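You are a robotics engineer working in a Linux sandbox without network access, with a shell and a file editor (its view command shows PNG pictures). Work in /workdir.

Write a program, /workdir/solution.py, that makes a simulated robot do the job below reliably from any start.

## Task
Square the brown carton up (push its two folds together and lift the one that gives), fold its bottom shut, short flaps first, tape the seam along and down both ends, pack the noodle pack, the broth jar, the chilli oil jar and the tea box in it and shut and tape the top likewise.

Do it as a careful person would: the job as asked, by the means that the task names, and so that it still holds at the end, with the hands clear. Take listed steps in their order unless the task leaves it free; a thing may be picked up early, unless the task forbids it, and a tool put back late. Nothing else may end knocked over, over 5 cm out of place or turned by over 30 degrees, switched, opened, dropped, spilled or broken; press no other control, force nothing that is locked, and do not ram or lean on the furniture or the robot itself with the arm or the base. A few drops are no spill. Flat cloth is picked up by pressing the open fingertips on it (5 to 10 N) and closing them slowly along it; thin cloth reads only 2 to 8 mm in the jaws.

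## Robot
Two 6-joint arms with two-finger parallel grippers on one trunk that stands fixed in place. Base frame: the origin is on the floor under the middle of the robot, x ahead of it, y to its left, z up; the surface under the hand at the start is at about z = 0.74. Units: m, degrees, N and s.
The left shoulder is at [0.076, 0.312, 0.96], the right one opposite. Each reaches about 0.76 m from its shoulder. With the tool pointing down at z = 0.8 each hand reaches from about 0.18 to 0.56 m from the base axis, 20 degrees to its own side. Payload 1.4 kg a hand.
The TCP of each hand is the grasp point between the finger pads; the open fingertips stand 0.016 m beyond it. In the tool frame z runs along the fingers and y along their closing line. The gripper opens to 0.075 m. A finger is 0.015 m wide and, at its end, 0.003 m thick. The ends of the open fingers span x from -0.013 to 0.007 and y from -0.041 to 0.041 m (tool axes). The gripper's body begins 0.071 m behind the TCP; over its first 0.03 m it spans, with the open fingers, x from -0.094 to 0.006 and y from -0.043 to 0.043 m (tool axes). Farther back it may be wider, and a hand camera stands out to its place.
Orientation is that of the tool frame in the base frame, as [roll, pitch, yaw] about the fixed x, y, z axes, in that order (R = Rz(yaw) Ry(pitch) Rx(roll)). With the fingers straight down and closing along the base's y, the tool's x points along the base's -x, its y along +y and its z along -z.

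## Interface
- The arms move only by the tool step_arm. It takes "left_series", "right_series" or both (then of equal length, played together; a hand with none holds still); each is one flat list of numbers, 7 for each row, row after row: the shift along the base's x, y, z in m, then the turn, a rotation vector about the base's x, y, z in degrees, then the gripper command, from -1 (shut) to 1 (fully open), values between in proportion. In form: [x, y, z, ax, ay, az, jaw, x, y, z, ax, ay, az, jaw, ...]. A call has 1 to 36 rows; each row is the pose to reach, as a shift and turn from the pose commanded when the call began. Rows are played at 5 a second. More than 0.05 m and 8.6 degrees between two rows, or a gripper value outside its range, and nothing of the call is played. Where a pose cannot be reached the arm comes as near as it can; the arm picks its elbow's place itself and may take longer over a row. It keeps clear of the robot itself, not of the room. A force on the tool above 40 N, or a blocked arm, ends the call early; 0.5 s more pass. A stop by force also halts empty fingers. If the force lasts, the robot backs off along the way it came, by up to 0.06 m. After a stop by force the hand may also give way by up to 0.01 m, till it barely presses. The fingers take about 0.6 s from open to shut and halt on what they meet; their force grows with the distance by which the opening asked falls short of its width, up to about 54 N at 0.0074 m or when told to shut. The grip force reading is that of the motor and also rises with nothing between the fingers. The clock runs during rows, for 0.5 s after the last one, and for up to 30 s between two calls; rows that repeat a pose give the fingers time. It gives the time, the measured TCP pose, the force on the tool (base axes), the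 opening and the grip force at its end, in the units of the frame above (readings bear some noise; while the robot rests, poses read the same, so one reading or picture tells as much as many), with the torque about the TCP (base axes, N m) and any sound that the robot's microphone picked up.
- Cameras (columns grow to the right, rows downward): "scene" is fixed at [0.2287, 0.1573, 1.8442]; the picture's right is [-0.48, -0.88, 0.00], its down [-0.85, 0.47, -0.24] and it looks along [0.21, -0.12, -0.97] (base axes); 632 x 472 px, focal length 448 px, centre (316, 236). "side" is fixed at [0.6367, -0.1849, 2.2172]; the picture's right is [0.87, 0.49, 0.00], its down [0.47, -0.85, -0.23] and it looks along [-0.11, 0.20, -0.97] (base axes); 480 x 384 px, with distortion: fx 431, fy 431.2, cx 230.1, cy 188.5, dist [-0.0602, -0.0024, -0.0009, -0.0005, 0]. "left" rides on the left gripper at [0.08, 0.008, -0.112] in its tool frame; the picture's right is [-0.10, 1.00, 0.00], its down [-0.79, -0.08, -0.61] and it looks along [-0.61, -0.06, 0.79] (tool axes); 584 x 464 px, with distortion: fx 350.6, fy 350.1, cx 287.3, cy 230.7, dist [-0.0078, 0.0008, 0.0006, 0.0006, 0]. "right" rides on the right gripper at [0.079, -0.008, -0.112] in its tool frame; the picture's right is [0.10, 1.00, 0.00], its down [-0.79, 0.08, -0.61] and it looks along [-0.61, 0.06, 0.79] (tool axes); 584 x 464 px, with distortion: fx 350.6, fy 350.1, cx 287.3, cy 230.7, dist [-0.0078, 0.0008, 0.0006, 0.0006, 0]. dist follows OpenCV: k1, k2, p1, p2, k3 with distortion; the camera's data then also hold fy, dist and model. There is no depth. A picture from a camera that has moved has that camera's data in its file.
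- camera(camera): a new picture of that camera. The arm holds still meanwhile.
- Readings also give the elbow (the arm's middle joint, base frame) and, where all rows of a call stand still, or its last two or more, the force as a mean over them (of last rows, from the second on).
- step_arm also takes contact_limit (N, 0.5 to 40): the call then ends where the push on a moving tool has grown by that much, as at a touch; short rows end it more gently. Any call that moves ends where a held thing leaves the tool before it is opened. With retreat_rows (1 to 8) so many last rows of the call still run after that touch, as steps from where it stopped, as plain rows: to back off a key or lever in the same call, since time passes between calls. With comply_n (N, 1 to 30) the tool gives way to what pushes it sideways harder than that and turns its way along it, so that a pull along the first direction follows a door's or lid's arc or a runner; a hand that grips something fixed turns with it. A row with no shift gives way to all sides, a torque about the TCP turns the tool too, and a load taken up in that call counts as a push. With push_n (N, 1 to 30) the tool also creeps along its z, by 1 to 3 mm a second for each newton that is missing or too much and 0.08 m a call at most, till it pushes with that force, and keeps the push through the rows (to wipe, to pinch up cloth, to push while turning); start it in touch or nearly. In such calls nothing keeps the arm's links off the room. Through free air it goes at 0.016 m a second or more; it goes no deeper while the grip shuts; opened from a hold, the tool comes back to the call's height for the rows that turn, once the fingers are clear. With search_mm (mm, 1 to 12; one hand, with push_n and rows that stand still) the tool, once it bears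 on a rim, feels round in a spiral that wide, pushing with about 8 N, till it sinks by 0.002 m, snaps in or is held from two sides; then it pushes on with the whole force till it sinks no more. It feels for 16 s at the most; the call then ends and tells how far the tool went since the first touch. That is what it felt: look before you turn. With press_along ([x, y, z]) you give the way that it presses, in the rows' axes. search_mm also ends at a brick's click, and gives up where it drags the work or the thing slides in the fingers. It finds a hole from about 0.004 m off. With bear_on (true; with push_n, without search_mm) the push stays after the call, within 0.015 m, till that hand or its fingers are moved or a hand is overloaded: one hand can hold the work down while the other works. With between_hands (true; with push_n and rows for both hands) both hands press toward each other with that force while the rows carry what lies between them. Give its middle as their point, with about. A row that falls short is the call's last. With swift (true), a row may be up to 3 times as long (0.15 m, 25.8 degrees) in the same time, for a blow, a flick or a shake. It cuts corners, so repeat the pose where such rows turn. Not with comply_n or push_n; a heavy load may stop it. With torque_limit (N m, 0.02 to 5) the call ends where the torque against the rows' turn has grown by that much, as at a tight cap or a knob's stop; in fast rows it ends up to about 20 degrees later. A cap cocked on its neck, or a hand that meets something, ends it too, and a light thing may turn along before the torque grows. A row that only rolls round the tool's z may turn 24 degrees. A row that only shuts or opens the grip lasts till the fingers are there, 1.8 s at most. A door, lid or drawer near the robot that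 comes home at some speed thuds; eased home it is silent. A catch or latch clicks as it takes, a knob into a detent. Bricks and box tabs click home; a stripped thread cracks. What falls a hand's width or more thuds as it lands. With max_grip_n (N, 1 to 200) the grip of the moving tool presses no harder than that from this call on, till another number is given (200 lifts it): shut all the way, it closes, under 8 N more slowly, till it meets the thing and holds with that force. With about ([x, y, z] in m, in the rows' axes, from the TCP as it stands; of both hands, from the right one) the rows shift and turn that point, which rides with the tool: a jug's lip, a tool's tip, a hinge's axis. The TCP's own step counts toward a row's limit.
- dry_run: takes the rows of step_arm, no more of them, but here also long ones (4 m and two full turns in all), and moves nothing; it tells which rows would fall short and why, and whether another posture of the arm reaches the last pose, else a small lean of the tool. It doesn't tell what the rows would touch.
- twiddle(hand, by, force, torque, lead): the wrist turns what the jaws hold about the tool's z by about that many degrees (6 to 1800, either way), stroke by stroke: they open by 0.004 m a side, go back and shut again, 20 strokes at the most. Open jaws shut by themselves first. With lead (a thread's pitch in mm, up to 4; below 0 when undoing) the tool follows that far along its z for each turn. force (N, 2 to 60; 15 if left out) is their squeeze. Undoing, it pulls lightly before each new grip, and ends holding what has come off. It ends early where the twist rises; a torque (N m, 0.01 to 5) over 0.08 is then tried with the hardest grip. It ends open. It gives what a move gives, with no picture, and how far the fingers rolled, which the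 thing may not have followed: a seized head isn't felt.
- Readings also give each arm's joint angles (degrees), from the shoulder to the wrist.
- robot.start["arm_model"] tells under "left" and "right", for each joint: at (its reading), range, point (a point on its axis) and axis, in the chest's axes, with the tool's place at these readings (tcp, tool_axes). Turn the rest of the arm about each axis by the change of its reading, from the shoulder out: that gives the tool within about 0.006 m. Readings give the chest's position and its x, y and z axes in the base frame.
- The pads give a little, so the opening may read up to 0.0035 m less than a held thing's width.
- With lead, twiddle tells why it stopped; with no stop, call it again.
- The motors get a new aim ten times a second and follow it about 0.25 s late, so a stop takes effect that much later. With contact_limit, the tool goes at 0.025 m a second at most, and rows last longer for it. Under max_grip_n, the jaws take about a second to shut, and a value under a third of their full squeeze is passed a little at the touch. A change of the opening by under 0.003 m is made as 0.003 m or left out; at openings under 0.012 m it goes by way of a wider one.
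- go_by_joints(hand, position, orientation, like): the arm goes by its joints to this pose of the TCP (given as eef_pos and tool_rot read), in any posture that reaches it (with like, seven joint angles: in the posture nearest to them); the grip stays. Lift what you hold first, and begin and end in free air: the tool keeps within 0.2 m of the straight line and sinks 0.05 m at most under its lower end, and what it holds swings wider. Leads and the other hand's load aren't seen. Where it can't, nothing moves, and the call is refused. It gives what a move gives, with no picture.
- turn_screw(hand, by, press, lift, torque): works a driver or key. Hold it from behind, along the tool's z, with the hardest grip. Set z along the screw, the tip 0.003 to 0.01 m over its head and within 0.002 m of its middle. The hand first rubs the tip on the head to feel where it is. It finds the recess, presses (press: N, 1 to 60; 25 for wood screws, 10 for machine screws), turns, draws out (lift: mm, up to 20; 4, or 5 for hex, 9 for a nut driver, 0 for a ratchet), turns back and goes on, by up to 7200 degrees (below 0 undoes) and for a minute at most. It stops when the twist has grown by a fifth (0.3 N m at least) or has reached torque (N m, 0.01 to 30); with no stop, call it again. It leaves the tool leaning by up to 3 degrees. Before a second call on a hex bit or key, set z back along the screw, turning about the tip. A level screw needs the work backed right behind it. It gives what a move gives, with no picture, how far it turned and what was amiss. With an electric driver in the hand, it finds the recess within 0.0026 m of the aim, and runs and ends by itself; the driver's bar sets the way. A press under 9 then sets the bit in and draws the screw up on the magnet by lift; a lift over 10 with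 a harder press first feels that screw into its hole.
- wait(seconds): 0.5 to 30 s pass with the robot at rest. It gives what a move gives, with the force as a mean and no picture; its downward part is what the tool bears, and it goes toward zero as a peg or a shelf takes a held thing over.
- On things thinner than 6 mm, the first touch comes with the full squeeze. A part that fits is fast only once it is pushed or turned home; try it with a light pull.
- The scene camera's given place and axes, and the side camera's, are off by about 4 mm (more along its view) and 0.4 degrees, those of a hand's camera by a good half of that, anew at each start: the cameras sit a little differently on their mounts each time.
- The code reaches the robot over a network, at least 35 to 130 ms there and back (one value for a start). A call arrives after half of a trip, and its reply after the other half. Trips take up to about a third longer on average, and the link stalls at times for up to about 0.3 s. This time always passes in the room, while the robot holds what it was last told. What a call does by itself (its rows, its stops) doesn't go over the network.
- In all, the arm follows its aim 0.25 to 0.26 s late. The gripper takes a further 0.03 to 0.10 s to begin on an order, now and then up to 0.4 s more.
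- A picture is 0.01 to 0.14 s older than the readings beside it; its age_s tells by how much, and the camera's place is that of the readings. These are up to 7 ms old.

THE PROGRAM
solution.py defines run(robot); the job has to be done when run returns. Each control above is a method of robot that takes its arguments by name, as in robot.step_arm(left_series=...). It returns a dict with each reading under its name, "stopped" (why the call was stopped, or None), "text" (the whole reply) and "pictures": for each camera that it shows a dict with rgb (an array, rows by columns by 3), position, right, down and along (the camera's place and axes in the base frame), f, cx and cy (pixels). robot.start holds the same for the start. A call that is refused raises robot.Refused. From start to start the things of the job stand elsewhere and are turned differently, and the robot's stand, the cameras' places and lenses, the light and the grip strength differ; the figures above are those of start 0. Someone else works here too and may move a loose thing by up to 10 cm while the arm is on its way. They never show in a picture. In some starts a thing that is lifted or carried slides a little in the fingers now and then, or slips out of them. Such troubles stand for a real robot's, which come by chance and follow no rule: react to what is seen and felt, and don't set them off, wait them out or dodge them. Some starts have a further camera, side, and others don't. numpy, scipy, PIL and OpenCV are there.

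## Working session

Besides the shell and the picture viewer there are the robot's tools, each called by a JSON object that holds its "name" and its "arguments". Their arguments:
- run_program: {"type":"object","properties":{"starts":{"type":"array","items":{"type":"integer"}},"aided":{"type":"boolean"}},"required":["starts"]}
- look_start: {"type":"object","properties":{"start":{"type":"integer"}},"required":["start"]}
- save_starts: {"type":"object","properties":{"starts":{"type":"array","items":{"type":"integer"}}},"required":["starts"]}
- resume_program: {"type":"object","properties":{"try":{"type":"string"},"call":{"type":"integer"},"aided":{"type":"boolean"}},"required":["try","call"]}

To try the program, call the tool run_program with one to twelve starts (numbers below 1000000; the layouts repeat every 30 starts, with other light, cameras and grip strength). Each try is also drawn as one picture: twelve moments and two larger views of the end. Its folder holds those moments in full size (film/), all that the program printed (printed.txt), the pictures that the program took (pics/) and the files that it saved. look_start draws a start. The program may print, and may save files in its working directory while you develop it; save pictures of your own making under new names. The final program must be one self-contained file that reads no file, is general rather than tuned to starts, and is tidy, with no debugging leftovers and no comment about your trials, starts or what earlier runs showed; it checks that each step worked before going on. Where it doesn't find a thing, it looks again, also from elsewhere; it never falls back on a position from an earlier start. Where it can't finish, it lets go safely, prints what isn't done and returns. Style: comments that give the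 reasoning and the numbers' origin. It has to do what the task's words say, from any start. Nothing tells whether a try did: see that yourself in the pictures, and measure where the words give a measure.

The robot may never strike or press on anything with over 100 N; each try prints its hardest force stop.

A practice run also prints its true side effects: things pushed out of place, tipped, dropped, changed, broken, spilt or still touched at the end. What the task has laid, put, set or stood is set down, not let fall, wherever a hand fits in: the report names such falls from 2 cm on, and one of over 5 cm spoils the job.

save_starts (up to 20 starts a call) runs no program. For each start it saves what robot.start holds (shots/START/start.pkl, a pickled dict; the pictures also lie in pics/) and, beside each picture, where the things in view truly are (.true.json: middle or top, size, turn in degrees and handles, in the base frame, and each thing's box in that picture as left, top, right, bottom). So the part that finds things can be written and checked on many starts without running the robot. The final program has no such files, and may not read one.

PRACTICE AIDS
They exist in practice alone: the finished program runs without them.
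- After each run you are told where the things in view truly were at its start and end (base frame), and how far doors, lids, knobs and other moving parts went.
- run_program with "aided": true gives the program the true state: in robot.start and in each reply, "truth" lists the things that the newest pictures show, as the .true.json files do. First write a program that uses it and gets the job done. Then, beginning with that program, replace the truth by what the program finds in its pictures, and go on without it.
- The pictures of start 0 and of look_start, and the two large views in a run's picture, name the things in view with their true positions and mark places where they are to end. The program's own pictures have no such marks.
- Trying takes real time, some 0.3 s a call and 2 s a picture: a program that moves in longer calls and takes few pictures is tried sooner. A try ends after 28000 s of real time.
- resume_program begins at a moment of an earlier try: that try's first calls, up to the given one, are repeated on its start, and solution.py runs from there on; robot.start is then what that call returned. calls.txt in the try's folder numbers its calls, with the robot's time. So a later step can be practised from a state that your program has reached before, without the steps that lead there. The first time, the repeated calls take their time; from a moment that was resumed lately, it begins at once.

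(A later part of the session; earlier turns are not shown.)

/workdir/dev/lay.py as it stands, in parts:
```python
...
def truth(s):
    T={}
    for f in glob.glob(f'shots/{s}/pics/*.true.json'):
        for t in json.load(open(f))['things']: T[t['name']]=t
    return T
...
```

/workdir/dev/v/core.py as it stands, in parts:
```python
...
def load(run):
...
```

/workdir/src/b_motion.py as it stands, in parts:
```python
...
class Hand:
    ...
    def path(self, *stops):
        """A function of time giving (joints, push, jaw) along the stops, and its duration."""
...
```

```bash
cd /workdir && for f in tl x1 x2 x3 x4 r2 r4 r9 r10; do echo "### $f"; cat src/$f.py; done
```

```text
### tl
ROLLER=vec(.141,-.05,0); GRIP=vec(-.05,-.0174,.004)
def lean(out,lam,cam=None,extra=0*Z):
    return tool(-Z-np.tan(np.radians(lam))*out-extra,out if cam is None else cam)
def gun_axes(d,phi):
    gx=-Z*cosd(phi)-d*sind(phi); gz=np.cross(Z,d); return np.column_stack([gx,np.cross(gz,gx),gz])
def gun(rig):
    g=T_(rig)['red tape gun']; return np.array(g['centre']),g['yaw'],g['tilt']
def ang(rig):
    t=truth(rig,None); return ' '.join(f"{''.join(w[0] for w in k.split())}={v['now']:.0f}" for k,v in sorted(t.items()) if 'now' in v and ('bottom' in k and 'left' not in k and 'right' not in k))
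def box(rig):
    t=truth(rig,None); i=t.get('inside'); b=t.get('brown carton')
    return f"box {i and i['top']} {i and i['yaw']} tilt {b and b['tilt']} {ang(rig)}"
def gunerr(rig,T):
    R=rig.right; p,A=R.tcp; G=A@T.T; c=p-G@GRIP; t=truth(rig,None).get('red tape gun')
    return '' if t is None else f"gun err {np.round((np.array(t['centre'])-c)*1000).astype(int)} yaw {t['yaw']} vs {heading(G[:,0]):.0f} tilt {t['tilt']} vs {np.degrees(np.arccos(G[2,2])):.0f}"
### x1
def main(rig, extra):
    L,R=rig.left,rig.right
    c=vec(0.494,0.032,0); u=Rz(-79)@X; mid=c+0.07*u
    T=Ry(-20)@DOWN
    rig.go({L:[To(mid-.12*u+.79*Z,T,jaw=-1)],R:[To(mid+.12*u+.79*Z,T,jaw=-1)]}); show(rig,'over')
    rig.go({L:[To(mid-.12*u+.752*Z,push=-7*Z,speed=.06)],R:[To(mid+.12*u+.752*Z,push=-7*Z,speed=.06)]}); show(rig,'press')
    mid=vec(.42,0,.752); u=-Y
    rig.go({L:[To(mid-.12*u,push=-7*Z-3*X,speed=.05)],R:[To(mid+.12*u,push=-7*Z-3*X,speed=.05)]}); show(rig,'drag')
    rig.go({h:[To(h.at,push=0*Z),To(h.at+.05*Z)] for h in (L,R)}); show(rig,'up')
    t=truth(rig); print(angles(t))
    i=t['inside']; u=Rz(i['yaw'])@X; v=np.cross(Z,u); c=np.array(i['top'])*[1,1,0]+0.039*v
    RL=tool(0.6*u+0.2*v-0.77*Z,-v); RR=tool(-0.6*u+0.2*v-0.77*Z,-v)
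    f1=c-0.11*u; f2=c+0.25*u
    rig.go({L:[To(f1-.02*u+.78*Z,RL)],R:[To(f2+.02*u+.78*Z,RR)]}); rig.settle(L,R); show(rig,'out')
    rig.go({L:[To(f1-.02*u+.74*Z,push=-3*Z,speed=.05)],R:[To(f2+.02*u+.74*Z,push=-3*Z,speed=.05)]}); show(rig,'down')
    zl,zr=L.at[2],R.at[2]
    rig.go({L:[To(f1+zl*Z,push=-2*Z+6*u,speed=.03)],R:[To(f2+zr*Z,push=-1*Z-6*u,speed=.03)]}); show(rig,'push')
    checkpoint(rig,'push',(c,u,v,zl,zr))
    for a in (15,30,50,70,90):
        R.go(To(c+(0.11+0.14*cosd(a))*u+(zr+.13*sind(a))*Z,push=-(6-a/30)*u+1*Z,speed=.05)); show(rig,f'a{a}')
        print(angles(truth(rig)))
    checkpoint(rig,'up',(c,u,v,zl,zr))
    rig.picture('right'); rig.picture('left')
    rig.go({h:[To(h.at,push=0*Z),To(h.at+.01*Z+s*.07*u,speed=.03)] for h,s in ((L,-1),(R,1))}); show(rig,'rel')
    print(angles(truth(rig))); rig.robot.wait(seconds=10); print(angles(truth(rig)))
### x2
def wall(rig):
    t=truth(rig,None)
    for k,v in t.items():
        if 'wall' in k: return round(180-v['now'],1) if 'back' in k else v['now']
def frame(rig):
    i=truth(rig,None)['inside']; u=Rz(i['yaw'])@X; v=np.cross(Z,u); return np.array(i['top'])*[1,1,0]+0.039*v,u,v
def main(rig, extra):
    L,R=rig.left,rig.right
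    truth(rig)
    for name,tilt,cam,dl,dr,lift in (('side50',50,0,0,.004,.012),('side50',50,0,0,.007,.012),('side50',50,0,0,0,.012),('side28',28,0,0,.003,.012),('flat0',0,1,0,0,.012),('flat20',20,1,0,.002,.012)):
        rig.go({h:[To(h.at,push=0*Z),To(h.at+s*.015*Y),To((h.at+s*.015*Y)*[1,1,0]+.79*Z)] for h,s in ((L,1),(R,-1))})
        c,u,v=frame(rig); f1=c-0.11*u; f2=c+0.25*u
        RL=tool(sind(tilt)*u+0.1*v-cosd(tilt)*Z,u if cam else -v); RR=tool(-sind(tilt)*u+0.1*v-cosd(tilt)*Z,-u if cam else -v)
        rig.go({L:[To(f1-.025*u+.77*Z,RL)],R:[To(f2+.025*u+.77*Z,RR)]}); rig.settle(L,R)
        rig.go({L:[To(f1-.025*u+.738*Z,push=-2*Z,speed=.04)],R:[To(f2+.025*u+.738*Z,push=-2*Z,speed=.04)]})
        zl,zr=L.at[2]+dl,R.at[2]+dr
        rig.go({L:[To(f1-.02*u+zl*Z,push=0*Z)],R:[To(f2+.02*u+zr*Z,push=0*Z)]}); rig.settle(L,R,within=.001)
        rig.go({L:[To(f1+zl*Z,push=4*u-Z,speed=.03)],R:[To(f2+zr*Z,push=-4*u,speed=.03)]},rest=.6)
        o=[np.round([L.at[2]-zl+dl,R.at[2]-zr+dr],4)]
        pl,pr=L.at,R.at
        if cam==0 and dr==.004: rig.picture('left'); rig.picture('right'); truth(rig)
        for F in (12,22,31):
            rig.go({L:[To(pl,push=F*u-Z,speed=.03)],R:[To(pr+lift*Z,push=-F*u,speed=.03)]},rest=2); o.append(wall(rig))
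            if o[-1]>5: break
        show(rig,f'{name} {o}')
        if o[-1]>5: break
    checkpoint(rig,'give',(c,u,v,zl,zr))
### x3
def main(rig, extra):
    L,R=rig.left,rig.right
    c,u,v,zl,zr=extra
    truth(rig)
    pl=L.at
    for a in (20,40,60,80,95):
        rig.go({R:[To(c+(0.11+0.14*cosd(a))*u+(zr+.135*sind(a))*Z,push=-(6 if a<30 else 3)*u,speed=.05)],L:[To(pl,push=(6 if a<30 else 3)*u-2*Z)]}); show(rig,f'a{a}')
        print(angles(truth(rig,None)))
    checkpoint(rig,'up',(c,u,v,zl,zr))
    rig.picture('right'); rig.picture('left'); truth(rig)
    rig.go({h:[To(h.at,push=0*Z),To(h.at+.01*Z+s*.07*u,speed=.03)] for h,s in ((L,-1),(R,1))}); show(rig,'rel')
    print(angles(truth(rig))); rig.robot.wait(seconds=20); print(angles(truth(rig,None)))
    checkpoint(rig,'rel',(c,u,v,zl,zr))
### x4
def main(rig, extra):
    L,R=rig.left,rig.right
    c,u,v,zl,zr=extra
    truth(rig)
    arc=lambda a,r=.135:c+(0.11+r*cosd(a))*u+(zr+r*sind(a))*Z
    def back(a0):
        R.go(*[To(arc(a),push=0*Z,speed=.06) for a in np.arange(a0-10,35,-10)],rest=1); print('  back ->',wall(rig))
    def forth(a1):
        R.go(*[To(arc(a),push=-1*u,speed=.06) for a in np.arange(45,a1+1,10)],rest=.4); show(rig,f'forth {a1} {wall(rig)}',R)
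    back(95); forth(95); rig.robot.wait(seconds=30); back(95)
    forth(115); back(115)
    forth(125); back(125)
    forth(135); back(135)
    print(angles(truth(rig)))
    checkpoint(rig,'rel',(c,u,v,zl,zr))
### r2
def pinch(pitch,eta=35):
    f=Ry(-pitch)@-Z
    return tool(cosd(eta)*f+sind(eta)*Y,-Y)
def main(rig, extra):
    L,R=rig.left,rig.right
    t=T_(rig,'scene'); hg=np.array(t['back bottom flap']['pivot'])
    p=hg+vec(-.05,-.02,.015); R.point=TCP
    L.go(To(vec(.3,.35,.95),Ry(-20)@DOWN,by_joints=True,jaw=-1))
    Rp=pinch(65)
    R.go(To(vec(.33,-.25,.97),Ry(-20)@DOWN,by_joints=True,jaw=1),To(p-.06*Rp[:,2],Rp,by_joints=True)); rig.settle(R); R.go(To(p,speed=.05)); rig.settle(R); show(rig,'at',R)
    R.go(To(jaw=-1),rest=1.2,max_grip_n=20); show(rig,'pinched',R); st(rig,'','scene')
    for pitch,x,z in ((45,.39,.96),(20,.41,.985),(0,.43,.975),(-3,.43,.95)):
        R.go(To(vec(x,-.07,z),pinch(pitch),speed=.08)); show(rig,f'p{pitch}',R); st(rig)
    R.go(To(vec(.43,-.07,.945),pinch(-3),push=-2*Z,speed=.03),rest=.6); show(rig,'down',R); st(rig,'','scene')
    checkpoint(rig,'stood')
### r4
def folder(h,yaw=0,lam=25):
    s=SIDE[h.side]; return Rz(yaw)@tool(-cosd(lam)*Z-s*sind(lam)*Y,s*Y)
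def main(rig, extra):
    L,R=rig.left,rig.right; H=(L,R)
    T_(rig,'scene'); L.point=TIP
    L.go(To(vec(.315,.2,.95),folder(L),by_joints=True),To(vec(.315,.19,.885)),To(vec(.315,.088,.885),speed=.05),To(vec(.315,.16,.885),speed=.05)); st(rig,'sq')
    R.go(To(push=0*Z),To(jaw=opening(.04),time=.8),To(R.aim-.06*R.R[:,2],speed=.06)); st(rig,'free','scene'); R.point=TIP
    t=KNOWN; pl,pr=np.array(t['left bottom flap']['pivot']),np.array(t['right bottom flap']['pivot']); C=(pl+pr)/2; a=unit((pl-pr)*[1,1,0]); yaw=heading(a)-90; print(C,yaw)
    arc=lambda h,th,r=.047:C+SIDE[h.side]*a*(.112-r*sind(th)+.005*cosd(th))+Z*(r*cosd(th)+.005*sind(th))
    nrm=lambda h,th:-SIDE[h.side]*a*cosd(th)-Z*sind(th)
    rig.go({h:[To(arc(h,0)+SIDE[h.side]*a*.04+.04*Z,folder(h,yaw),jaw=opening(.04)),To(arc(h,0)+SIDE[h.side]*a*.015)] for h in H}); rig.settle(*H)
    checkpoint(rig,'ready',(C,a,yaw))
    for th in (0,30,60,90,112,135):
        rig.go({h:[To(arc(h,th),push=1.5*nrm(h,th),speed=.04)] for h in H},rest=.4); show(rig,f'th{th}'); st(rig)
    rig.picture('left'); rig.picture('scene')
    rig.go({h:[To(arc(h,th),push=0*Z,speed=.05) for th in (112,90,60)]+[To(arc(h,60)+.08*Z+SIDE[h.side]*a*.1)] for h in H},rest=1); st(rig,'rel','scene')
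    checkpoint(rig,'short',(C,a,yaw))
### r9
def lean(out,lam,cam=None,extra=0*Z):
    return tool(-Z-np.tan(np.radians(lam))*out-extra,out if cam is None else cam)
def fold(rig,C,n,half,ori,until,F,hold):
    L,R=H=rig.left,rig.right; sg=lambda h:SIDE[h.side]
    arc=lambda h,th,r=.056:C+sg(h)*n*(half-r*sind(th)+.005*cosd(th))+Z*(r*cosd(th)+.005*sind(th))
    nrm=lambda h,th:-sg(h)*n*cosd(th)-Z*sind(th)
    now=0
    for i in range(14):
        th=min(now+18,until)
        rig.go({h:[To(arc(h,th),ori(h,th),push=F*nrm(h,th),speed=.04)] for h in H},rest=.2)
        a,b=half-(L.at-R.at)@n/2,(L.at[2]+R.at[2])/2-C[2]; r=np.hypot(a,b)
        now=np.degrees(np.arctan2(a,b)+np.arctan(.005/r))
        if half<.1: show(rig,f'th{th:.0f} F{F:.1f} now{now:.0f} r{r:.3f} {ang(rig)}')
        F=np.clip(np.mean([h.force@nrm(h,now) for h in H])+.5,1,12)
        if now>until-5 or r<.035: break
    rig.robot.wait(seconds=hold); print(ang(rig))
    rig.go({h:[To(arc(h,t),ori(h,t),push=0*Z,speed=.05) for t in np.linspace(th-15,th*.4,4)]+[To(arc(h,th*.4)+.03*Z+sg(h)*n*.09)] for h in H},rest=.6); st(rig,'rel','scene')
def ang(rig):
    t=truth(rig,None); return ' '.join(f"{''.join(w[0] for w in k.split())}={v['now']:.0f}" for k,v in sorted(t.items()) if 'now' in v and ('bottom' in k))
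def main(rig, extra):
    L,R=rig.left,rig.right; H=(L,R); C,a,yaw=extra; T_(rig,'scene'); sg=lambda h:SIDE[h.side]
    fold(rig,C,a,.112,lambda h,th:lean(sg(h)*a,50-th/4.5),140,3,10)
    C,a=boxpose(rig); R.point=TCP; C1=vec(.40,.02,C[2])
    grab=lambda c,b:(c-np.cross(b,Z)*.072+.05*Z,lean(-b,0))
    L.go(To(vec(.38,.30,1.0)))
    p,Rp=grab(C,a); R.go(To(p+.05*Z,Rp,jaw=opening(.05)),To(p,speed=.06),To(jaw=-1,time=1.2),max_grip_n=20)
    st_=[(C+(C1-C)*k,Rz(k*(145-heading(a)))@a) for k in (.33,.66,1)]; b=st_[-1][1]
    R.go(*[To(*grab(c,b),spin=20) for c,b in st_]); rig.settle(R)
    R.go(To(jaw=opening(.04),time=.8),To(R.aim+.045*Z,speed=.06)); R.point=TIP
    st(rig,'','scene'); C,d=boxpose(rig)
    if norm(C-C1)>.04: C,d=C1,b
    n=np.cross(d,Z); print(C,heading(d))
    ori=lambda h,th:lean(n,45-th/9,d,.5*d) if h is L else lean(-n,55-th/4)
    rig.go({h:[To(C+sg(h)*n*.13+.07*Z,ori(h,0),jaw=-1 if h is L else opening(.04)),To(C+sg(h)*n*.115+.056*Z),To(C+sg(h)*n*.09+.056*Z)] for h in H}); rig.settle(*H)
    checkpoint(rig,'long0',(C,d,n))
    fold(rig,C,n,.072,ori,92,4.5,8)
    checkpoint(rig,'long',(C,d,n))
### r10
def lean(out,lam,cam=None,extra=0*Z):
    return tool(-Z-np.tan(np.radians(lam))*out-extra,out if cam is None else cam)
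def fold(rig,C,n,half,ori,until,F,hold):
    L,R=H=rig.left,rig.right; sg=lambda h:SIDE[h.side]
    arc=lambda h,th,r=.056:C+sg(h)*n*(half-r*sind(th)+.005*cosd(th))+Z*(r*cosd(th)+.005*sind(th))
    nrm=lambda h,th:-sg(h)*n*cosd(th)-Z*sind(th)
    now=0; push={h:F*nrm(h,10) for h in H}
    for i in range(16):
        th=min(now+14,until)
        rig.go({h:[To(arc(h,th),ori(h,th),push=push[h],speed=.04)] for h in H},rest=.2)
        a,b=half-(L.at-R.at)@n/2,(L.at[2]+R.at[2])/2-C[2]; r=np.hypot(a,b)
        last,now=now,np.degrees(np.arctan2(a,b)+np.arctan(.005/r))
        if half<.1: show(rig,f'th{th:.0f} now{now:.0f} r{r:.3f} {ang(rig)}')
        for h in H:
            f=turn(10*np.cross(nrm(h,0),-Z))@h.force; push[h]=f*min(1,14/norm(f))
        if now>until-5 or r<.035: break
    rig.robot.wait(seconds=hold); print(ang(rig)); rig.picture('scene'); checkpoint(rig,'held')
    rig.go({h:[To(arc(h,t),ori(h,t),push=0*Z,speed=.05) for t in np.linspace(th-15,th*.4,4)]+[To(arc(h,th*.4)+.03*Z+sg(h)*n*.09)] for h in H},rest=.6); st(rig,'rel','scene')
def ang(rig):
    t=truth(rig,None); return ' '.join(f"{''.join(w[0] for w in k.split())}={v['now']:.0f}" for k,v in sorted(t.items()) if 'now' in v and ('bottom' in k))
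def main(rig, extra):
    L,R=rig.left,rig.right; H=(L,R); C,d,n=extra; T_(rig,'scene'); sg=lambda h:SIDE[h.side]
    ori=lambda h,th:lean(n,35-th/9,d,.8*d) if h is L else lean(-n,55-th/4)
    rig.go({h:[To(C+sg(h)*n*.11+.056*Z,ori(h,0)),To(C+sg(h)*n*.082+.056*Z)] for h in H}); rig.settle(*H)
    fold(rig,C,n,.072,ori,92,6,8)
    checkpoint(rig,'long',(C,d,n))
```

```bash
cd /workdir && for f in t3 t11 f1 f2 f5 c1; do echo "### $f"; cat src/$f.py; done; cat dev/stub.py dev/lay.py
```

```text
### t3
def main(rig, extra):
    L,R=rig.left,rig.right
    KNOWN['red tape gun']=dict(centre=[.588,-.437,.769],yaw=-8,tilt=0); T_(rig,'scene'); C,d=boxpose(rig); n=np.cross(d,Z); c,yaw,_=gun(rig); G=Rz(yaw)
    T=tool(vec(sind(10),0,-cosd(10)),-X); R.point=TCP
    p=c+G@GRIP
    R.go(To(vec(.3,-.3,.98),Ry(-20)@DOWN,by_joints=True,jaw=1),To(p+.08*Z,G@T)); rig.settle(R); R.go(To(p,speed=.08)); rig.settle(R); R.go(To(jaw=-1),rest=1,max_grip_n=200)
    R.load=(4.3,T.T@(vec(.012,-.005,.005)-GRIP))
    G2=Rz(-95); p2=vec(.40,-.40,p[2])
    R.go(To(p+.05*Z,speed=.08),To(p2+.05*Z,G2@T),To(p2,speed=.05)); R.load=(0,TCP); R.go(To(jaw=1),rest=.8); R.go(To(p2+.1*Z))
    KNOWN['red tape gun']=dict(centre=p2-G2@GRIP,yaw=-95,tilt=-1); T_(rig,'right'); c,yaw,tl=gun(rig); print(c,yaw,tl); G=Rz(yaw)
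    T=tool(vec(sind(15),0,-cosd(15)),X); p=c+G@GRIP
    R.go(To(p+.1*Z,G@T,by_joints=True,spin=60)); rig.settle(R); R.go(To(p,speed=.08)); rig.settle(R); R.go(To(jaw=-1),rest=1)
    R.load=(4.3,T.T@(vec(.012,-.005,.005)-GRIP)); R.go(To(p+.15*Z,speed=.08))
    R.point=T.T@(ROLLER-GRIP)
    R.go(To(C-.19*d+.02*Z,gun_axes(d,0)@T,by_joints=True),To(C-.16*d-.05*Z)); rig.settle(R); show(rig,'gun',R); truth(rig); print(gunerr(rig,T))
    checkpoint(rig,'gun',(C,d,T))
    RL=lean(d,40); A=C+.03*d
    L.go(To(A+.075*Z,RL,jaw=opening(.05))); rig.settle(L)
    L.go(To(A+.035*Z,speed=.05),To(A+.004*Z,push=-12*Z,jaw=opening(.03),speed=.04),rest=.6); show(rig,'hold',L); print(box(rig))
    L.go(To(A+.004*Z,push=-16*Z),rest=.6); show(rig,'hold',L); print(box(rig))
    rig.picture('left'); rig.picture('right'); truth(rig); checkpoint(rig,'hold',(C,d,T))
### t11
def main(rig, extra):
    L,R=rig.left,rig.right; C,d,T=extra; n=np.cross(d,Z); ez=.007; C0=C; C=C+.013*n
    P=lambda s,z:C+s*d+z*Z
    def rep(tag='',full=False):
        a=R.at-C; f=R.force; t=rig.reading['text']; print(f"{tag}{a@d*1e3:.0f},{a@n*1e3:.0f},{a[2]*1e3:.0f} F{f@d:.1f},{f[2]:.1f}"+' R'*t.count(' rip')+' SNAP'*('snap' in t),end='\n' if full else '|')
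    rip=lambda:' rip' in rig.reading['text']
    R.go(To(P(-.15,-.048))); rig.settle(R); rig.picture('left')
    for F in (1,2,3,4,5):
        R.go(To(P(-.141+.0014*F,-.048),push=F*d,speed=.03),rest=.6); rep('wall ')
        if rip(): break
    F+=.5; s0=(R.at-C)@d
    for z in (-.028,-.008): R.go(To(P(s0,z),push=F*d,speed=.03),rest=0); rep()
    s0=(R.at-C)@d
    while z<.025:
        z+=.005; R.go(To(P(s0,z),speed=.03),rest=0); rep()
        if (R.at-C)@d>s0+.003: break
    p=R.at; p-=n*((p-C)@n)
    R.go(To(p,push=4*d-3*Z,time=.4),rest=.2); rep('n ')
    R.go(To(p,push=0*Z,time=.4),To(p+.009*Z-.002*d,time=.4),To(p+.009*Z+.014*d,time=.6),To(p+.004*Z+.014*d,push=-6*Z+d),rest=.2); rep('land ',1)
    if R.at[2]<C[2]: return
    s=(R.at-C)@d; z=.0145
    R.go(To(P(s+.012,z),speed=.03),rest=0); rep('t ')
    p=R.aim; R.go(To(p,push=0*Z),To(p+.008*Z,time=.4),To(p+.008*Z+.028*d,speed=.03),To(p+.028*d,push=-7*Z),rest=.2); rep('jump ')
    rig.picture('left')
    B=C0+.05*n; RL=lean(n,40,d,.7*d)
    L.go(To(push=0*Z),To(L.aim+.03*Z,speed=.05),To(B+.03*Z,RL,jaw=-1),To(B+.002*Z,speed=.04),To(push=-18*Z),rest=.2); print(box(rig))
    for s in np.arange(-.03,.1,.03):
        phi=np.interp(s,(-.06,.09),(3,62)); R.go(To(P(s,z+phi*.00013),gun_axes(d,phi)@T,speed=.04),rest=0); rep('t ')
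    rep('',1); checkpoint(rig,'top',(C,d,T))
    z0=R.at[2]-C[2]
    while s<.15:
        s+=.006; R.go(To(P(s,z0),push=-5*Z,speed=.03),rest=0); rep('e ')
        if R.at[2]-C[2]<z0-.005: break
    s1=.125; R.go(To(R.at,push=0*Z,time=.4),To(P(s1+.006,z0-.022)),To(P(s1-.008,z0-.022),push=-5*d),rest=.2); rep('under ',1)
    s1=(R.at-C)@d
    for z in (-.045,-.07): R.go(To(P(s1,z0+z),speed=.03),rest=0); rep('d ')
    for phi in (50,44,38,32):
        R.go(To(R=gun_axes(d,phi)@T,spin=20),rest=.2); rep(f'phi{phi} ')
        if 'snap' in rig.reading['text']: break
    R.go(To(push=0*Z),To(R.at+.03*d,speed=.03),To(R.at+.03*d+.1*Z),To(vec(.42,-.3,.97),gun_axes(Rz(-20)@d,50)@T)); rep('off',1)
    L.go(To(push=0*Z),To(L.aim+.05*Z+.03*d))
    s,p,Rt=lookat('left',vec(.40,.06,1.14),C-.03*d); L.go(To(p+Rt@TIP,Rt,jaw=1,by_joints=True)); rig.picture('left'); rig.picture('scene'); print(box(rig))
    checkpoint(rig,'cut',(C0,d,T))
QUIET[:]=['out of reach']
### f1
def clasp(h,rho,tau=55):
    dn=Ry(rho)@-Z
    return tool(-sind(tau)*SIDE[h.side]*Y+cosd(tau)*dn,-dn)
def roll(rig,c0,c1,top,r0,first,F=5):
    H=(rig.left,rig.right); out={h:SIDE[h.side]*Y for h in H}
    rig.go({h:[To(c0+out[h]*.17+.06*Z,clasp(h,r0),jaw=opening(.055),by_joints=True),To(c0+out[h]*.15)] for h in H}); rig.settle(*H)
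    rig.go({h:[To(c0+out[h]*.113,speed=.04),To(push=-F*out[h])] for h in H},rest=.6); show(rig,'clasp'); truth(rig); print(box(rig))
    for k,z in ((0,(top+c0[2])/2),(.33,top),(.66,top),(1,c1[2]+.012)):
        c=c0+(c1-c0)*k; c[2]=z
        rig.go({h:[To(c+out[h]*.113,clasp(h,r0+90*k),push=-F*out[h],speed=.08,spin=20)] for h in H},rest=0); print(k,box(rig))
    rig.go({h:[To(c1+out[h]*.113-.008*Z,speed=.03)] for h in H},rest=.4); show(rig,'down'); truth(rig); print(box(rig))
    rig.go({h:[To(push=0*Z),To(c1+out[h]*.15,speed=.04)] for h in H})
def main(rig, extra):
    L,R=H=rig.left,rig.right; C,d,T=extra; n=np.cross(d,Z)
    G=Rz(-95); p=vec(.31,-.41,.773); R.point=TCP
    R.go(To(p+.12*Z,G@T,by_joints=True),To(p+.02*Z),To(p,speed=.04),rest=.2); show(rig,'park',R); R.load=(0,TCP); R.go(To(jaw=1),rest=.8); R.go(To(p+.1*Z)); R.point=TIP; L.point=TIP
    c=C*[1,1,0]+.865*Z
    def spot(h,a,gap=0):
        d=Rz(a)@X*SIDE[h.side]; return c+d*(.116+gap)+np.cross(d,Z)*.05
    ori=lambda h:tool(-Z+.35*unit((c-mount(h.side))*[1,1,0]),mount(h.side)-c)
    a0=heading(d)
    rig.go({h:[To(spot(h,a0,.03)+.1*Z,ori(h),jaw=-1,by_joints=True),To(spot(h,a0,.03))] for h in H}); rig.settle(*H)
    rig.go({h:[To(spot(h,a),speed=.05) for a in np.linspace(a0,90,6)] for h in H},rest=.4); show(rig,'turned'); truth(rig); print(box(rig))
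    rig.go({h:[To(spot(h,90,.05))] for h in H})
    checkpoint(rig,'turned',(c,T))
    roll(rig,c*[1,1,0]+.852*Z,vec(.40,0,.812),.895,-60,1)
    roll(rig,vec(.39,0,.812),vec(.335,0,.80),.85,-55,0)
    rig.go({h:[To(vec(.3,.33*SIDE[h.side],1.0),Ry(-15)@DOWN,by_joints=True)] for h in H})
    truth(rig); print(box(rig)); st(rig); checkpoint(rig,'upright',T)
### f2
def clasp(h,rho,tau=74):
    return tool(-sind(tau)*SIDE[h.side]*Y-cosd(tau)*Z,Ry(rho)@-X)
def up(rig):
    t=truth(rig,None); a=[v['axis'] for k,v in t.items() if k in('left wall','right wall')]; b=t.get('brown carton'); i=t.get('inside')
    return f"up {a and a[0]} wall {b and b['centre']} inside {i and (i['top'],i['yaw'])}"
def roll(rig,p0,ptop,p1,r0,r1,F=6):
    H=(rig.left,rig.right); out={h:SIDE[h.side]*Y for h in H}
    rig.go({h:[To(p0+out[h]*.145,clasp(h,r0),jaw=-1)] for h in H}); rig.settle(*H)
    rig.go({h:[To(p0+out[h]*.113,speed=.04),To(push=-F*out[h])] for h in H},rest=.4); show(rig,'clasp'); truth(rig); print(up(rig))
    for k in (.33,.66,1):
        c=p0+(ptop-p0)*k
        rig.go({h:[To(c+out[h]*.113,clasp(h,r0+(r1-r0)*k),push=-F*out[h],speed=.06,spin=25)] for h in H},rest=0); print(k,up(rig))
    truth(rig)
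    for k in (.5,1):
        c=ptop+(p1-ptop)*k
        rig.go({h:[To(c+out[h]*.113,speed=.05)] for h in H},rest=.2); print(k,up(rig))
    show(rig,'down'); truth(rig)
    rig.go({h:[To(push=0*Z),To(p1+out[h]*.145,speed=.04)] for h in H}); print(up(rig))
def main(rig, extra):
    L,R=H=rig.left,rig.right; c,T=extra
    p0=vec(.494-.04,-.053,.84)
    rig.go({h:[To(p0+SIDE[h.side]*Y*.17+.04*Z,clasp(h,0),by_joints=True)] for h in H})
    roll(rig,p0,vec(.44,-.03,.915),vec(.44,-.01,.85),0,0)
    checkpoint(rig,'lying',T)
    i=truth(rig)['inside']['top']; print(i)
    roll(rig,vec(i[0]-.078,i[1],.81),vec(.38,0,.875),vec(.39,0,.815),0,0)
    rig.go({h:[To(vec(.3,.33*SIDE[h.side],1.0),Ry(-15)@DOWN,by_joints=True)] for h in H})
    truth(rig); print(up(rig)); st(rig); checkpoint(rig,'upright',T)
### f5
def clasp(h,rho,tau=74):
    return tool(-sind(tau)*SIDE[h.side]*Y-cosd(tau)*Z,Ry(rho)@-X)
def up(rig):
    t=truth(rig,None); a=[v['axis'] for k,v in t.items() if k in('left wall','right wall')]; b=t.get('brown carton'); i=t.get('inside')
    return f"up {a and a[0]} wall {b and b['centre']} inside {i and (i['top'],i['yaw'])}"
def main(rig, extra):
    L,R=H=rig.left,rig.right; c,T=extra; out={h:SIDE[h.side]*Y for h in H}; F=7
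    p0=vec(.494-.008,-.053,.832)
    rig.go({h:[To(h.aim+.08*Z+.03*out[h])] for h in H})
    rig.go({h:[To(p0+out[h]*.17+.07*Z,clasp(h,-90,72),by_joints=True),To(p0+out[h]*.145,jaw=-1)] for h in H}); rig.settle(*H)
    rig.go({h:[To(p0+out[h]*.113,speed=.04),To(push=-F*out[h])] for h in H},rest=.4); show(rig,'clasp'); truth(rig); print(up(rig))
    for c,r,tau in ((vec(.47,-.04,.885),-80,72),(vec(.44,-.02,.89),-45,74),(vec(.42,0,.89),0,74),(vec(.40,0,.885),45,74),(vec(.37,0,.865),90,72),(vec(.35,0,.808),90,65)):
        rig.go({h:[To(c+out[h]*.113,clasp(h,r,tau),speed=.06,spin=30)] for h in H},rest=0); print(r,up(rig))
    show(rig,'down'); truth(rig)
    rig.go({h:[To(push=0*Z),To(c+out[h]*.15,speed=.04)] for h in H}); print(up(rig))
    rig.go({h:[To(h.aim+.14*Z+.03*SIDE[h.side]*Y),To(vec(.3,.33*SIDE[h.side],1.0),Ry(-15)@DOWN,by_joints=True)] for h in H})
    truth(rig); print(up(rig)); st(rig); checkpoint(rig,'upright',T)
### c1
def main(rig, extra):
    L,R=rig.left,rig.right; rng=np.random.default_rng(1)
    t=truth(rig); i=t.get('inside'); u=Rz(i['yaw'])@X; c=np.array(i['top'])*[1,1,0]+.039*np.cross(Z,u)+.07*u+.745*Z
    pickle.dump(t,open('truth.pkl','wb'))
    home=lambda h:To(vec(.25,.45*SIDE[h.side],1.0),DOWN,by_joints=True,jaw=-1,spin=60,speed=.3)
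    rig.go({h:[home(h)] for h in (L,R)}); rig.picture('scene')
    BODY=np.array([[x,y,z] for x in (-.094,.09) for y in (-.045,.045) for z in (-.071,-.14)]+[[0,0,.016]]).T
    def safe(side,q):
        p,A=fk(side,q); P=p[:,None]+A@BODY
        return P[2].min()>.83 and P[0].max()<.63 and (P[0].min()>.2 or P[2].min()>.92) and (P[1]*SIDE[side]).min()>-.22
    for h in (L,R):
        h.point=TCP; cam=vec(.08,.008*SIDE[h.side],-.112); F0=tool(unit(vec(-.36,0,.79)),X); Q=[]
        while len(Q)<300:
            eye=vec(rng.uniform(.2,.62),rng.uniform(-.15,.5)*SIDE[h.side],rng.uniform(.98,1.2)); a=unit(c-eye)
            if not .3<norm(c-eye)<.52 or a[2]>-.6: continue
            Rt=tool(a,rng.normal(size=3))@F0.T; p=eye-Rt@cam
            if slack(h.side,p,Rt)>8 and safe(h.side,ik(h.side,p,Rt)): Q.append(ik(h.side,p,Rt))
        Q=np.array(Q); S=[h.q]; W=1/Q.std(0)
        for k in range(12): S.append(Q[np.argmax(np.min([np.linalg.norm((Q-s)*W,axis=1) for s in S],0))])
        S=S[1:]
        while S:
            ok=[k for k,s in enumerate(S) if all(safe(h.side,h.q+(s-h.q)*x) for x in np.linspace(.1,1,10))]
            if not ok: break
            s=S.pop(min(ok,key=lambda k:abs(S[k]-h.q).max()))
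            h.go(To(*fk(h.side,s),by_joints=True,spin=60,speed=.3),rest=.4); rig.picture(h.side)
        h.go(To(h.aim+.03*Z),home(h))
QUIET[:]=['out of reach']
# kinematic stand-in for the robot: checks rows and reach offline
import sys,pickle,runpy,copy,numpy as np
from scipy.spatial.transform import Rotation as Rot
class Robot:
    class Refused(Exception): pass
    def __init__(s,st):
        s.start=pickle.load(open(f'/workdir/shots/{st}/start.pkl','rb')); s.d=copy.deepcopy(s.start)
        import re,glob
        m=re.search(r'# FROM (\S+) (\d+)',open('/workdir/solution.py').read())
        if m:
            T={}
            for n,name,k,e in pickle.load(open(m[1]+'/log.pkl','rb')):
                if n<=int(m[2]):
                    s.d.update({a:b for a,b in e.items() if a not in('cam','truth')}); T.update({t['name']:t for t in e.get('truth',[])})
            s.d['truth']=list(T.values()); s.d['stopped']=None; s.d['text']=''
        else:
            import json
            s.d['truth']=list({t['name']:t for f in glob.glob(f'/workdir/shots/{st}/pics/*.true.json') for t in json.load(open(f))['things']}.values())
        s.start=copy.deepcopy(s.d)
    def step_arm(s,left_series=None,right_series=None,**k):
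        for h,a in(('left',left_series),('right',right_series)):
            if a is None: continue
            a=np.array(a).reshape(-1,7); assert len(a)<=36
            z=np.vstack([np.zeros(7),a])
            assert np.linalg.norm(np.diff(z[:,:3],axis=0),axis=1).max()<=0.05,'step'
            r=Rot.from_rotvec(z[:,3:6],degrees=True)
            assert np.degrees((r[1:]*r[:-1].inv()).magnitude()).max()<=8.6,'turn'
            s.d[h+'_eef_pos']=list(np.array(s.d[h+'_eef_pos'])+a[-1,:3])
            s.d[h+'_tool_rot']=list((r[-1]*Rot.from_euler('xyz',s.d[h+'_tool_rot'],degrees=True)).as_euler('xyz',degrees=True))
            s.d[h+'_width']=(a[-1,6]+1)*0.0375
        return dict(s.d)
    def camera(s,camera): return dict(s.d)
    def wait(s,seconds): return dict(s.d)
if __name__=='__main__':
    import os; os.makedirs('/tmp/stub',exist_ok=True); os.chdir('/tmp/stub')
    runpy.run_path('/workdir/solution.py')['run'](Robot(int(sys.argv[1]) if len(sys.argv)>1 else 0))
import json,pickle,glob,numpy as np,cv2
def truth(s):
    T={}
    for f in glob.glob(f'shots/{s}/pics/*.true.json'):
        for t in json.load(open(f))['things']: T[t['name']]=t
    return T
def proj(p,P):
    d=P-p['position']; x=d@p['right']; y=d@p['down']; z=d@p['along']
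    x=x/z;y=y/z
    if 'dist' in p:
        k1,k2,p1,p2,k3=p['dist']; r=x*x+y*y; g=1+k1*r+k2*r*r+k3*r**3
        x,y=x*g+2*p1*x*y+p2*(r+2*x*x), y*g+p1*(r+2*y*y)+2*p2*x*y
    return np.stack([p['f']*x+p['cx'],p.get('fy',p['f'])*y+p['cy']],-1)
def top(p,z=0.745,res=0.003,x0=1.05,x1=0.1,y0=0.7,y1=-0.7):
    X,Y=np.meshgrid(np.arange(x0,x1,-res),np.arange(y0,y1,-res),indexing='ij')
    uv=proj(p,np.stack([X,Y,X*0+z],-1)).astype(np.float32)
    return cv2.remap(p['rgb'][:,:,::-1].copy(),uv[...,0],uv[...,1],cv2.INTER_CUBIC)
if __name__=='__main__':
  for k in range(2):
    ims=[]
    for s in range(15*k,15*k+15):
        d=pickle.load(open(f'shots/{s}/start.pkl','rb'))
        im=top(d['pictures']['scene'])
        cv2.putText(im,str(s),(10,30),0,1,(0,255,0),2)
        T=truth(s)
        for n,t in T.items():
            if 'size' in t and 'centre' in t:
                c=t['centre']; a=np.radians(t['yaw']); u=np.array([np.cos(a),np.sin(a)])*t['size'][0]/2; v=np.array([-np.sin(a),np.cos(a)])*t['size'][1]/2
                pts=np.array([c[:2]+i*u+j*v for i,j in((1,1),(1,-1),(-1,-1),(-1,1))])
                cv2.polylines(im,[np.stack([(0.7-pts[:,1])/.003,(1.05-pts[:,0])/.003],-1).astype(np.int32)],True,(255,0,255),1)
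        ims.append(im)
        g=lambda n:(T[n].get('centre',T[n].get('top'))[:2],T[n]['yaw']) if n in T else None
        print(s,'side' in d['pictures'],'in',g('brown carton inside'),T['brown carton inside']['size'],T['brown carton inside']['top'][2],'gun',g('red tape gun'),'N',g('noodle pack'),'T',g('tea box')[0],'B',g('broth jar')[0],'C',g('chilli oil jar')[0], np.round(d['pictures']['scene']['position'],2),d['pictures']['scene']['f'])
    ims.append(ims[0]*0)
    cv2.imwrite(f'dev/img/lay{k}.png',np.vstack([np.hstack(ims[i:i+4]) for i in range(0,16,4)]))
```

View /workdir/dev/img/lay0.png

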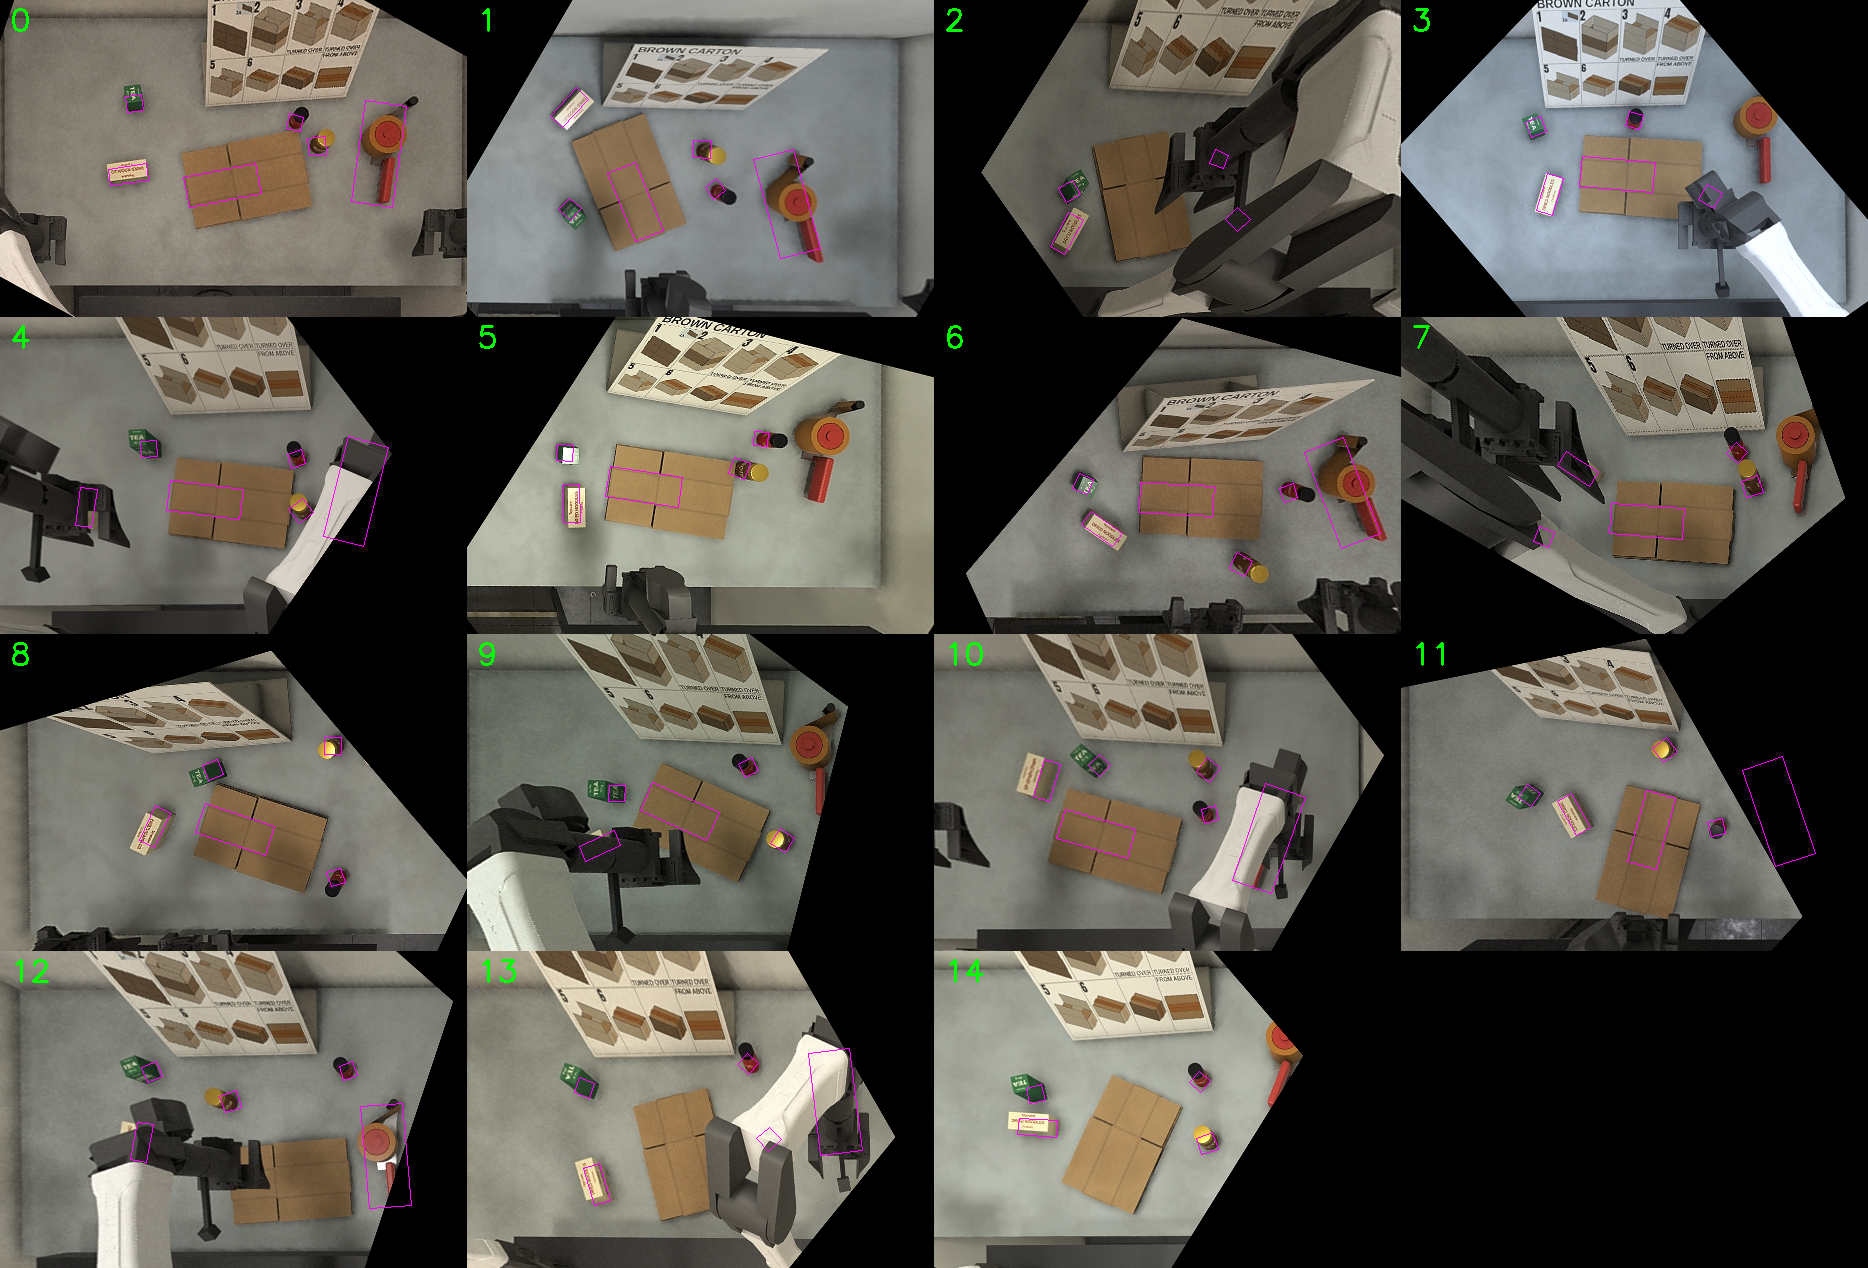

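```bash
cd /workdir && cat dev/v/cal3.py; python3 - <<'E'
import sys; sys.path.insert(0,'dev')
from lay import *
T=truth(0)
for k,v in T.items(): print({a:b for a,b in v.items() if a not in('box',)})
d=pickle.load(open('shots/0/start.pkl','rb')); print(d.keys()); print({k:v for k,v in d['pictures']['left'].items() if k!='rgb'})
E
```

```text
exec(open('/workdir/dev/v/cal2.py').read().split('def fit')[0])
def prep(s):
    c,yaw,rec=D[s]; V=[]
    for r in rec:
        v=View.__new__(View); v.__dict__.update(r)
        if v.name in SIDE: v.tau=grav(v.name,v.q); V.append(v)
    base=carton().reshape(-1,3)
    for v in V:
        I,J,T,N,e=v.m; ok=abs(v.res)<1; v.P=(base[I]*(1-T)+base[J]*T)[ok]; v.N=N[ok]; v.e=e[ok]
        G=Rz(yaw); W=c+v.P@G.T; r=lambda pose,W=W:((v.px(W,pose)-v.e)*v.N).sum(1)
        # linearise in a world twist of the camera, about the free fit
        e0,A0=v.pose; v.r0=r(v.pose); v.J=np.column_stack([(r((e0+np.eye(6)[i,:3]*.001,turn(np.eye(6)[i,3:]*.1)@A0))-v.r0)*(1 if i<3 else 10) for i in range(6)])
        Q,Rr=np.linalg.qr(v.J); v.Rr=Rr/np.sqrt(len(v.r0)); v.b=Q.T@v.r0/np.sqrt(len(v.r0))
    return c,yaw,V
def twist(p,a,eye): return np.r_[np.cross(np.radians(a),eye-p)*1000,a]
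def cols(v,c):
    P,A,p,R=links(v.name,v.q); eye=v.eye; n=v.name[0]; C={}
    for i in range(2): C[f'x{i}']=(np.r_[-np.eye(3)[i],0,0,0],.4)
    C['yaw']=(twist(c,-Z,eye),.4)
    for j in range(6):
        t=twist(P[j],A[j],eye); C[f'{n}off{j}']=(t,3); C[f'{n}sag{j}']=(t*v.tau[j],.3 if j<3 else 2); C[f'{n}lash{j}']=(t*np.tanh(v.tau[j]/.03),1)
        C[f'{n}gain{j}']=(t*(v.q[j]-vec(20,20,100,40,90,0)[j])/100,2)
        C[f'{n}sin{j}']=(t*sind(v.q[j]),1); C[f'{n}cos{j}']=(t*cosd(v.q[j]),1)
    for i in range(3):
        C[f'{n}camp{i}']=(np.r_[R[:,i],0,0,0],6); C[f'{n}camr{i}']=(np.r_[0,0,0,R[:,i]],.3); C[f'{n}basep{i}']=(np.r_[np.eye(3)[i],0,0,0],15); C[f'{n}baser{i}']=(twist(P[0],np.eye(3)[i],eye),1)
    for j in (1,2,3): C[f'{n}len{j}']=(np.r_[unit(P[j+1]-P[j]),0,0,0],5); C[f'{n}tw{j}']=(twist(P[j],unit(P[j+1]-P[j]),eye),2)
    return C
S={s:prep(s) for s in D}
def solve(s,keys,verbose=0):
    c,yaw,V=S[s]; Cs=[cols(v,c) for v in V]; sig={k:x[1] for C in Cs for k,x in C.items() if k in('x0','x1','yaw') or any(k[1:].startswith(a) for a in keys)}; K=list(sig)
    A=[];b=[]
    for v,C in zip(V,Cs):
        M=np.column_stack([C[k][0] if k in C else np.zeros(6) for k in K]); d=np.r_[(v.pose[0]-v.eye)*1000,turn_of(v.pose[1]@v.axes.T)]
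        A.append(v.Rr@M); b.append(v.Rr@d-v.b)
    x=np.linalg.lstsq(np.vstack([np.vstack(A)/.25,np.diag([1/sig[k] for k in K])]),np.r_[np.concatenate(b)/.25,np.zeros(len(K))],rcond=None)[0]
    r=np.array([norm(a@x-bb) for a,bb in zip(A,b)])
    if verbose:
        for n in 'lr': print('  ',n,' '.join(a+str(np.round([xx for k,xx in zip(K,x) if k.startswith(n+a)],2)) for a in keys))
        print('  ',np.round(x[:3],1),np.round(r,1))
    return np.sqrt(np.mean(r**2))
if __name__=='__main__':
  B=['off','camp','camr']
  for e in ([],['sag'],['lash'],['gain'],['sin','cos'],['basep'],['baser'],['len'],['tw'],['sag','lash'],['sag','lash','gain'],['sag','lash','baser'],['sag','lash','len'],['sag','lash','tw']):
    print(e,np.round([solve(s,B+e) for s in S],2))
{'name': 'brown carton', 'centre': [0.494, 0.032, 0.742], 'size': [0.22, 0.091, 0.004], 'yaw': -79.0, 'tilt': 0, 'foot_top_z': [0.74, 0.743]}
{'name': 'noodle pack', 'centre': [0.526, 0.315, 0.761], 'size': [0.115, 0.05, 0.042], 'yaw': 98.0, 'tilt': 0, 'foot_top_z': [0.74, 0.782]}
{'name': 'brown carton inside', 'top': [0.455, 0.024, 0.813], 'size': [0.208, 0.128], 'yaw': -79.0}
{'name': 'broth jar', 'centre': [0.611, -0.252, 0.773], 'size': [0.052, 0.052, 0.066], 'yaw': -84.0, 'tilt': 0, 'foot_top_z': [0.74, 0.806]}
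{'name': 'chilli oil jar', 'centre': [0.682, -0.185, 0.769], 'size': [0.044, 0.044, 0.058], 'yaw': -12.0, 'tilt': 0, 'foot_top_z': [0.74, 0.798]}
{'name': 'tea box', 'centre': [0.739, 0.296, 0.77], 'size': [0.048, 0.048, 0.06], 'yaw': -172.0, 'tilt': 0, 'foot_top_z': [0.74, 0.8]}
{'name': 'red tape gun', 'centre': [0.588, -0.437, 0.769], 'size': [0.307, 0.125, 0.058], 'yaw': -8.0, 'tilt': 0, 'foot_top_z': [0.74, 0.798], 'handles': [[0.493, -0.442, 0.769]]}
{'name': 'brown carton right bottom flap', 'centre': [0.453, -0.16, 0.744], 'handles': [[0.422, -0.143, 0.743]], 'moves': 'turns', 'axis': [-0.19, 0.98, -0.03], 'pivot': [0.488, -0.153, 0.744], 'now': -0.0, 'shut_open': [90.0, 0.0]}
{'name': 'brown carton back bottom flap', 'centre': [0.441, -0.121, 0.751], 'handles': [[0.421, -0.161, 0.751]], 'moves': 'turns', 'axis': [0.19, -0.98, 0.0], 'pivot': [0.476, -0.114, 0.751], 'now': 0.0, 'shut_open': [90.0, 0.0]}
dict_keys(['stopped', 'text', 'clock', 'left_eef_pos', 'left_tool_rot', 'left_contact_force', 'left_ft_torque', 'left_width', 'left_grasp_force', 'left_joint angles', 'left_elbow', 'right_eef_pos', 'right_tool_rot', 'right_contact_force', 'right_ft_torque', 'right_width', 'right_grasp_force', 'right_joint angles', 'right_elbow', 'chest position', 'chest axes', 'pictures', 'arm_model'])
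{'position': array([0.1724, 0.4792, 1.1174]), 'right': array([0.086 , 0.9962, 0.0061]), 'down': array([ 0.7881, -0.0718,  0.6114]), 'along': array([ 0.6096, -0.0478, -0.7913]), 'f': 350.6, 'cx': 287.3, 'cy': 230.7, 'fy': 350.1, 'dist': array([-0.0078,  0.0008,  0.0006,  0.0006,  0.    ]), 'model': 'radial', 'age_s': 0.038}
```

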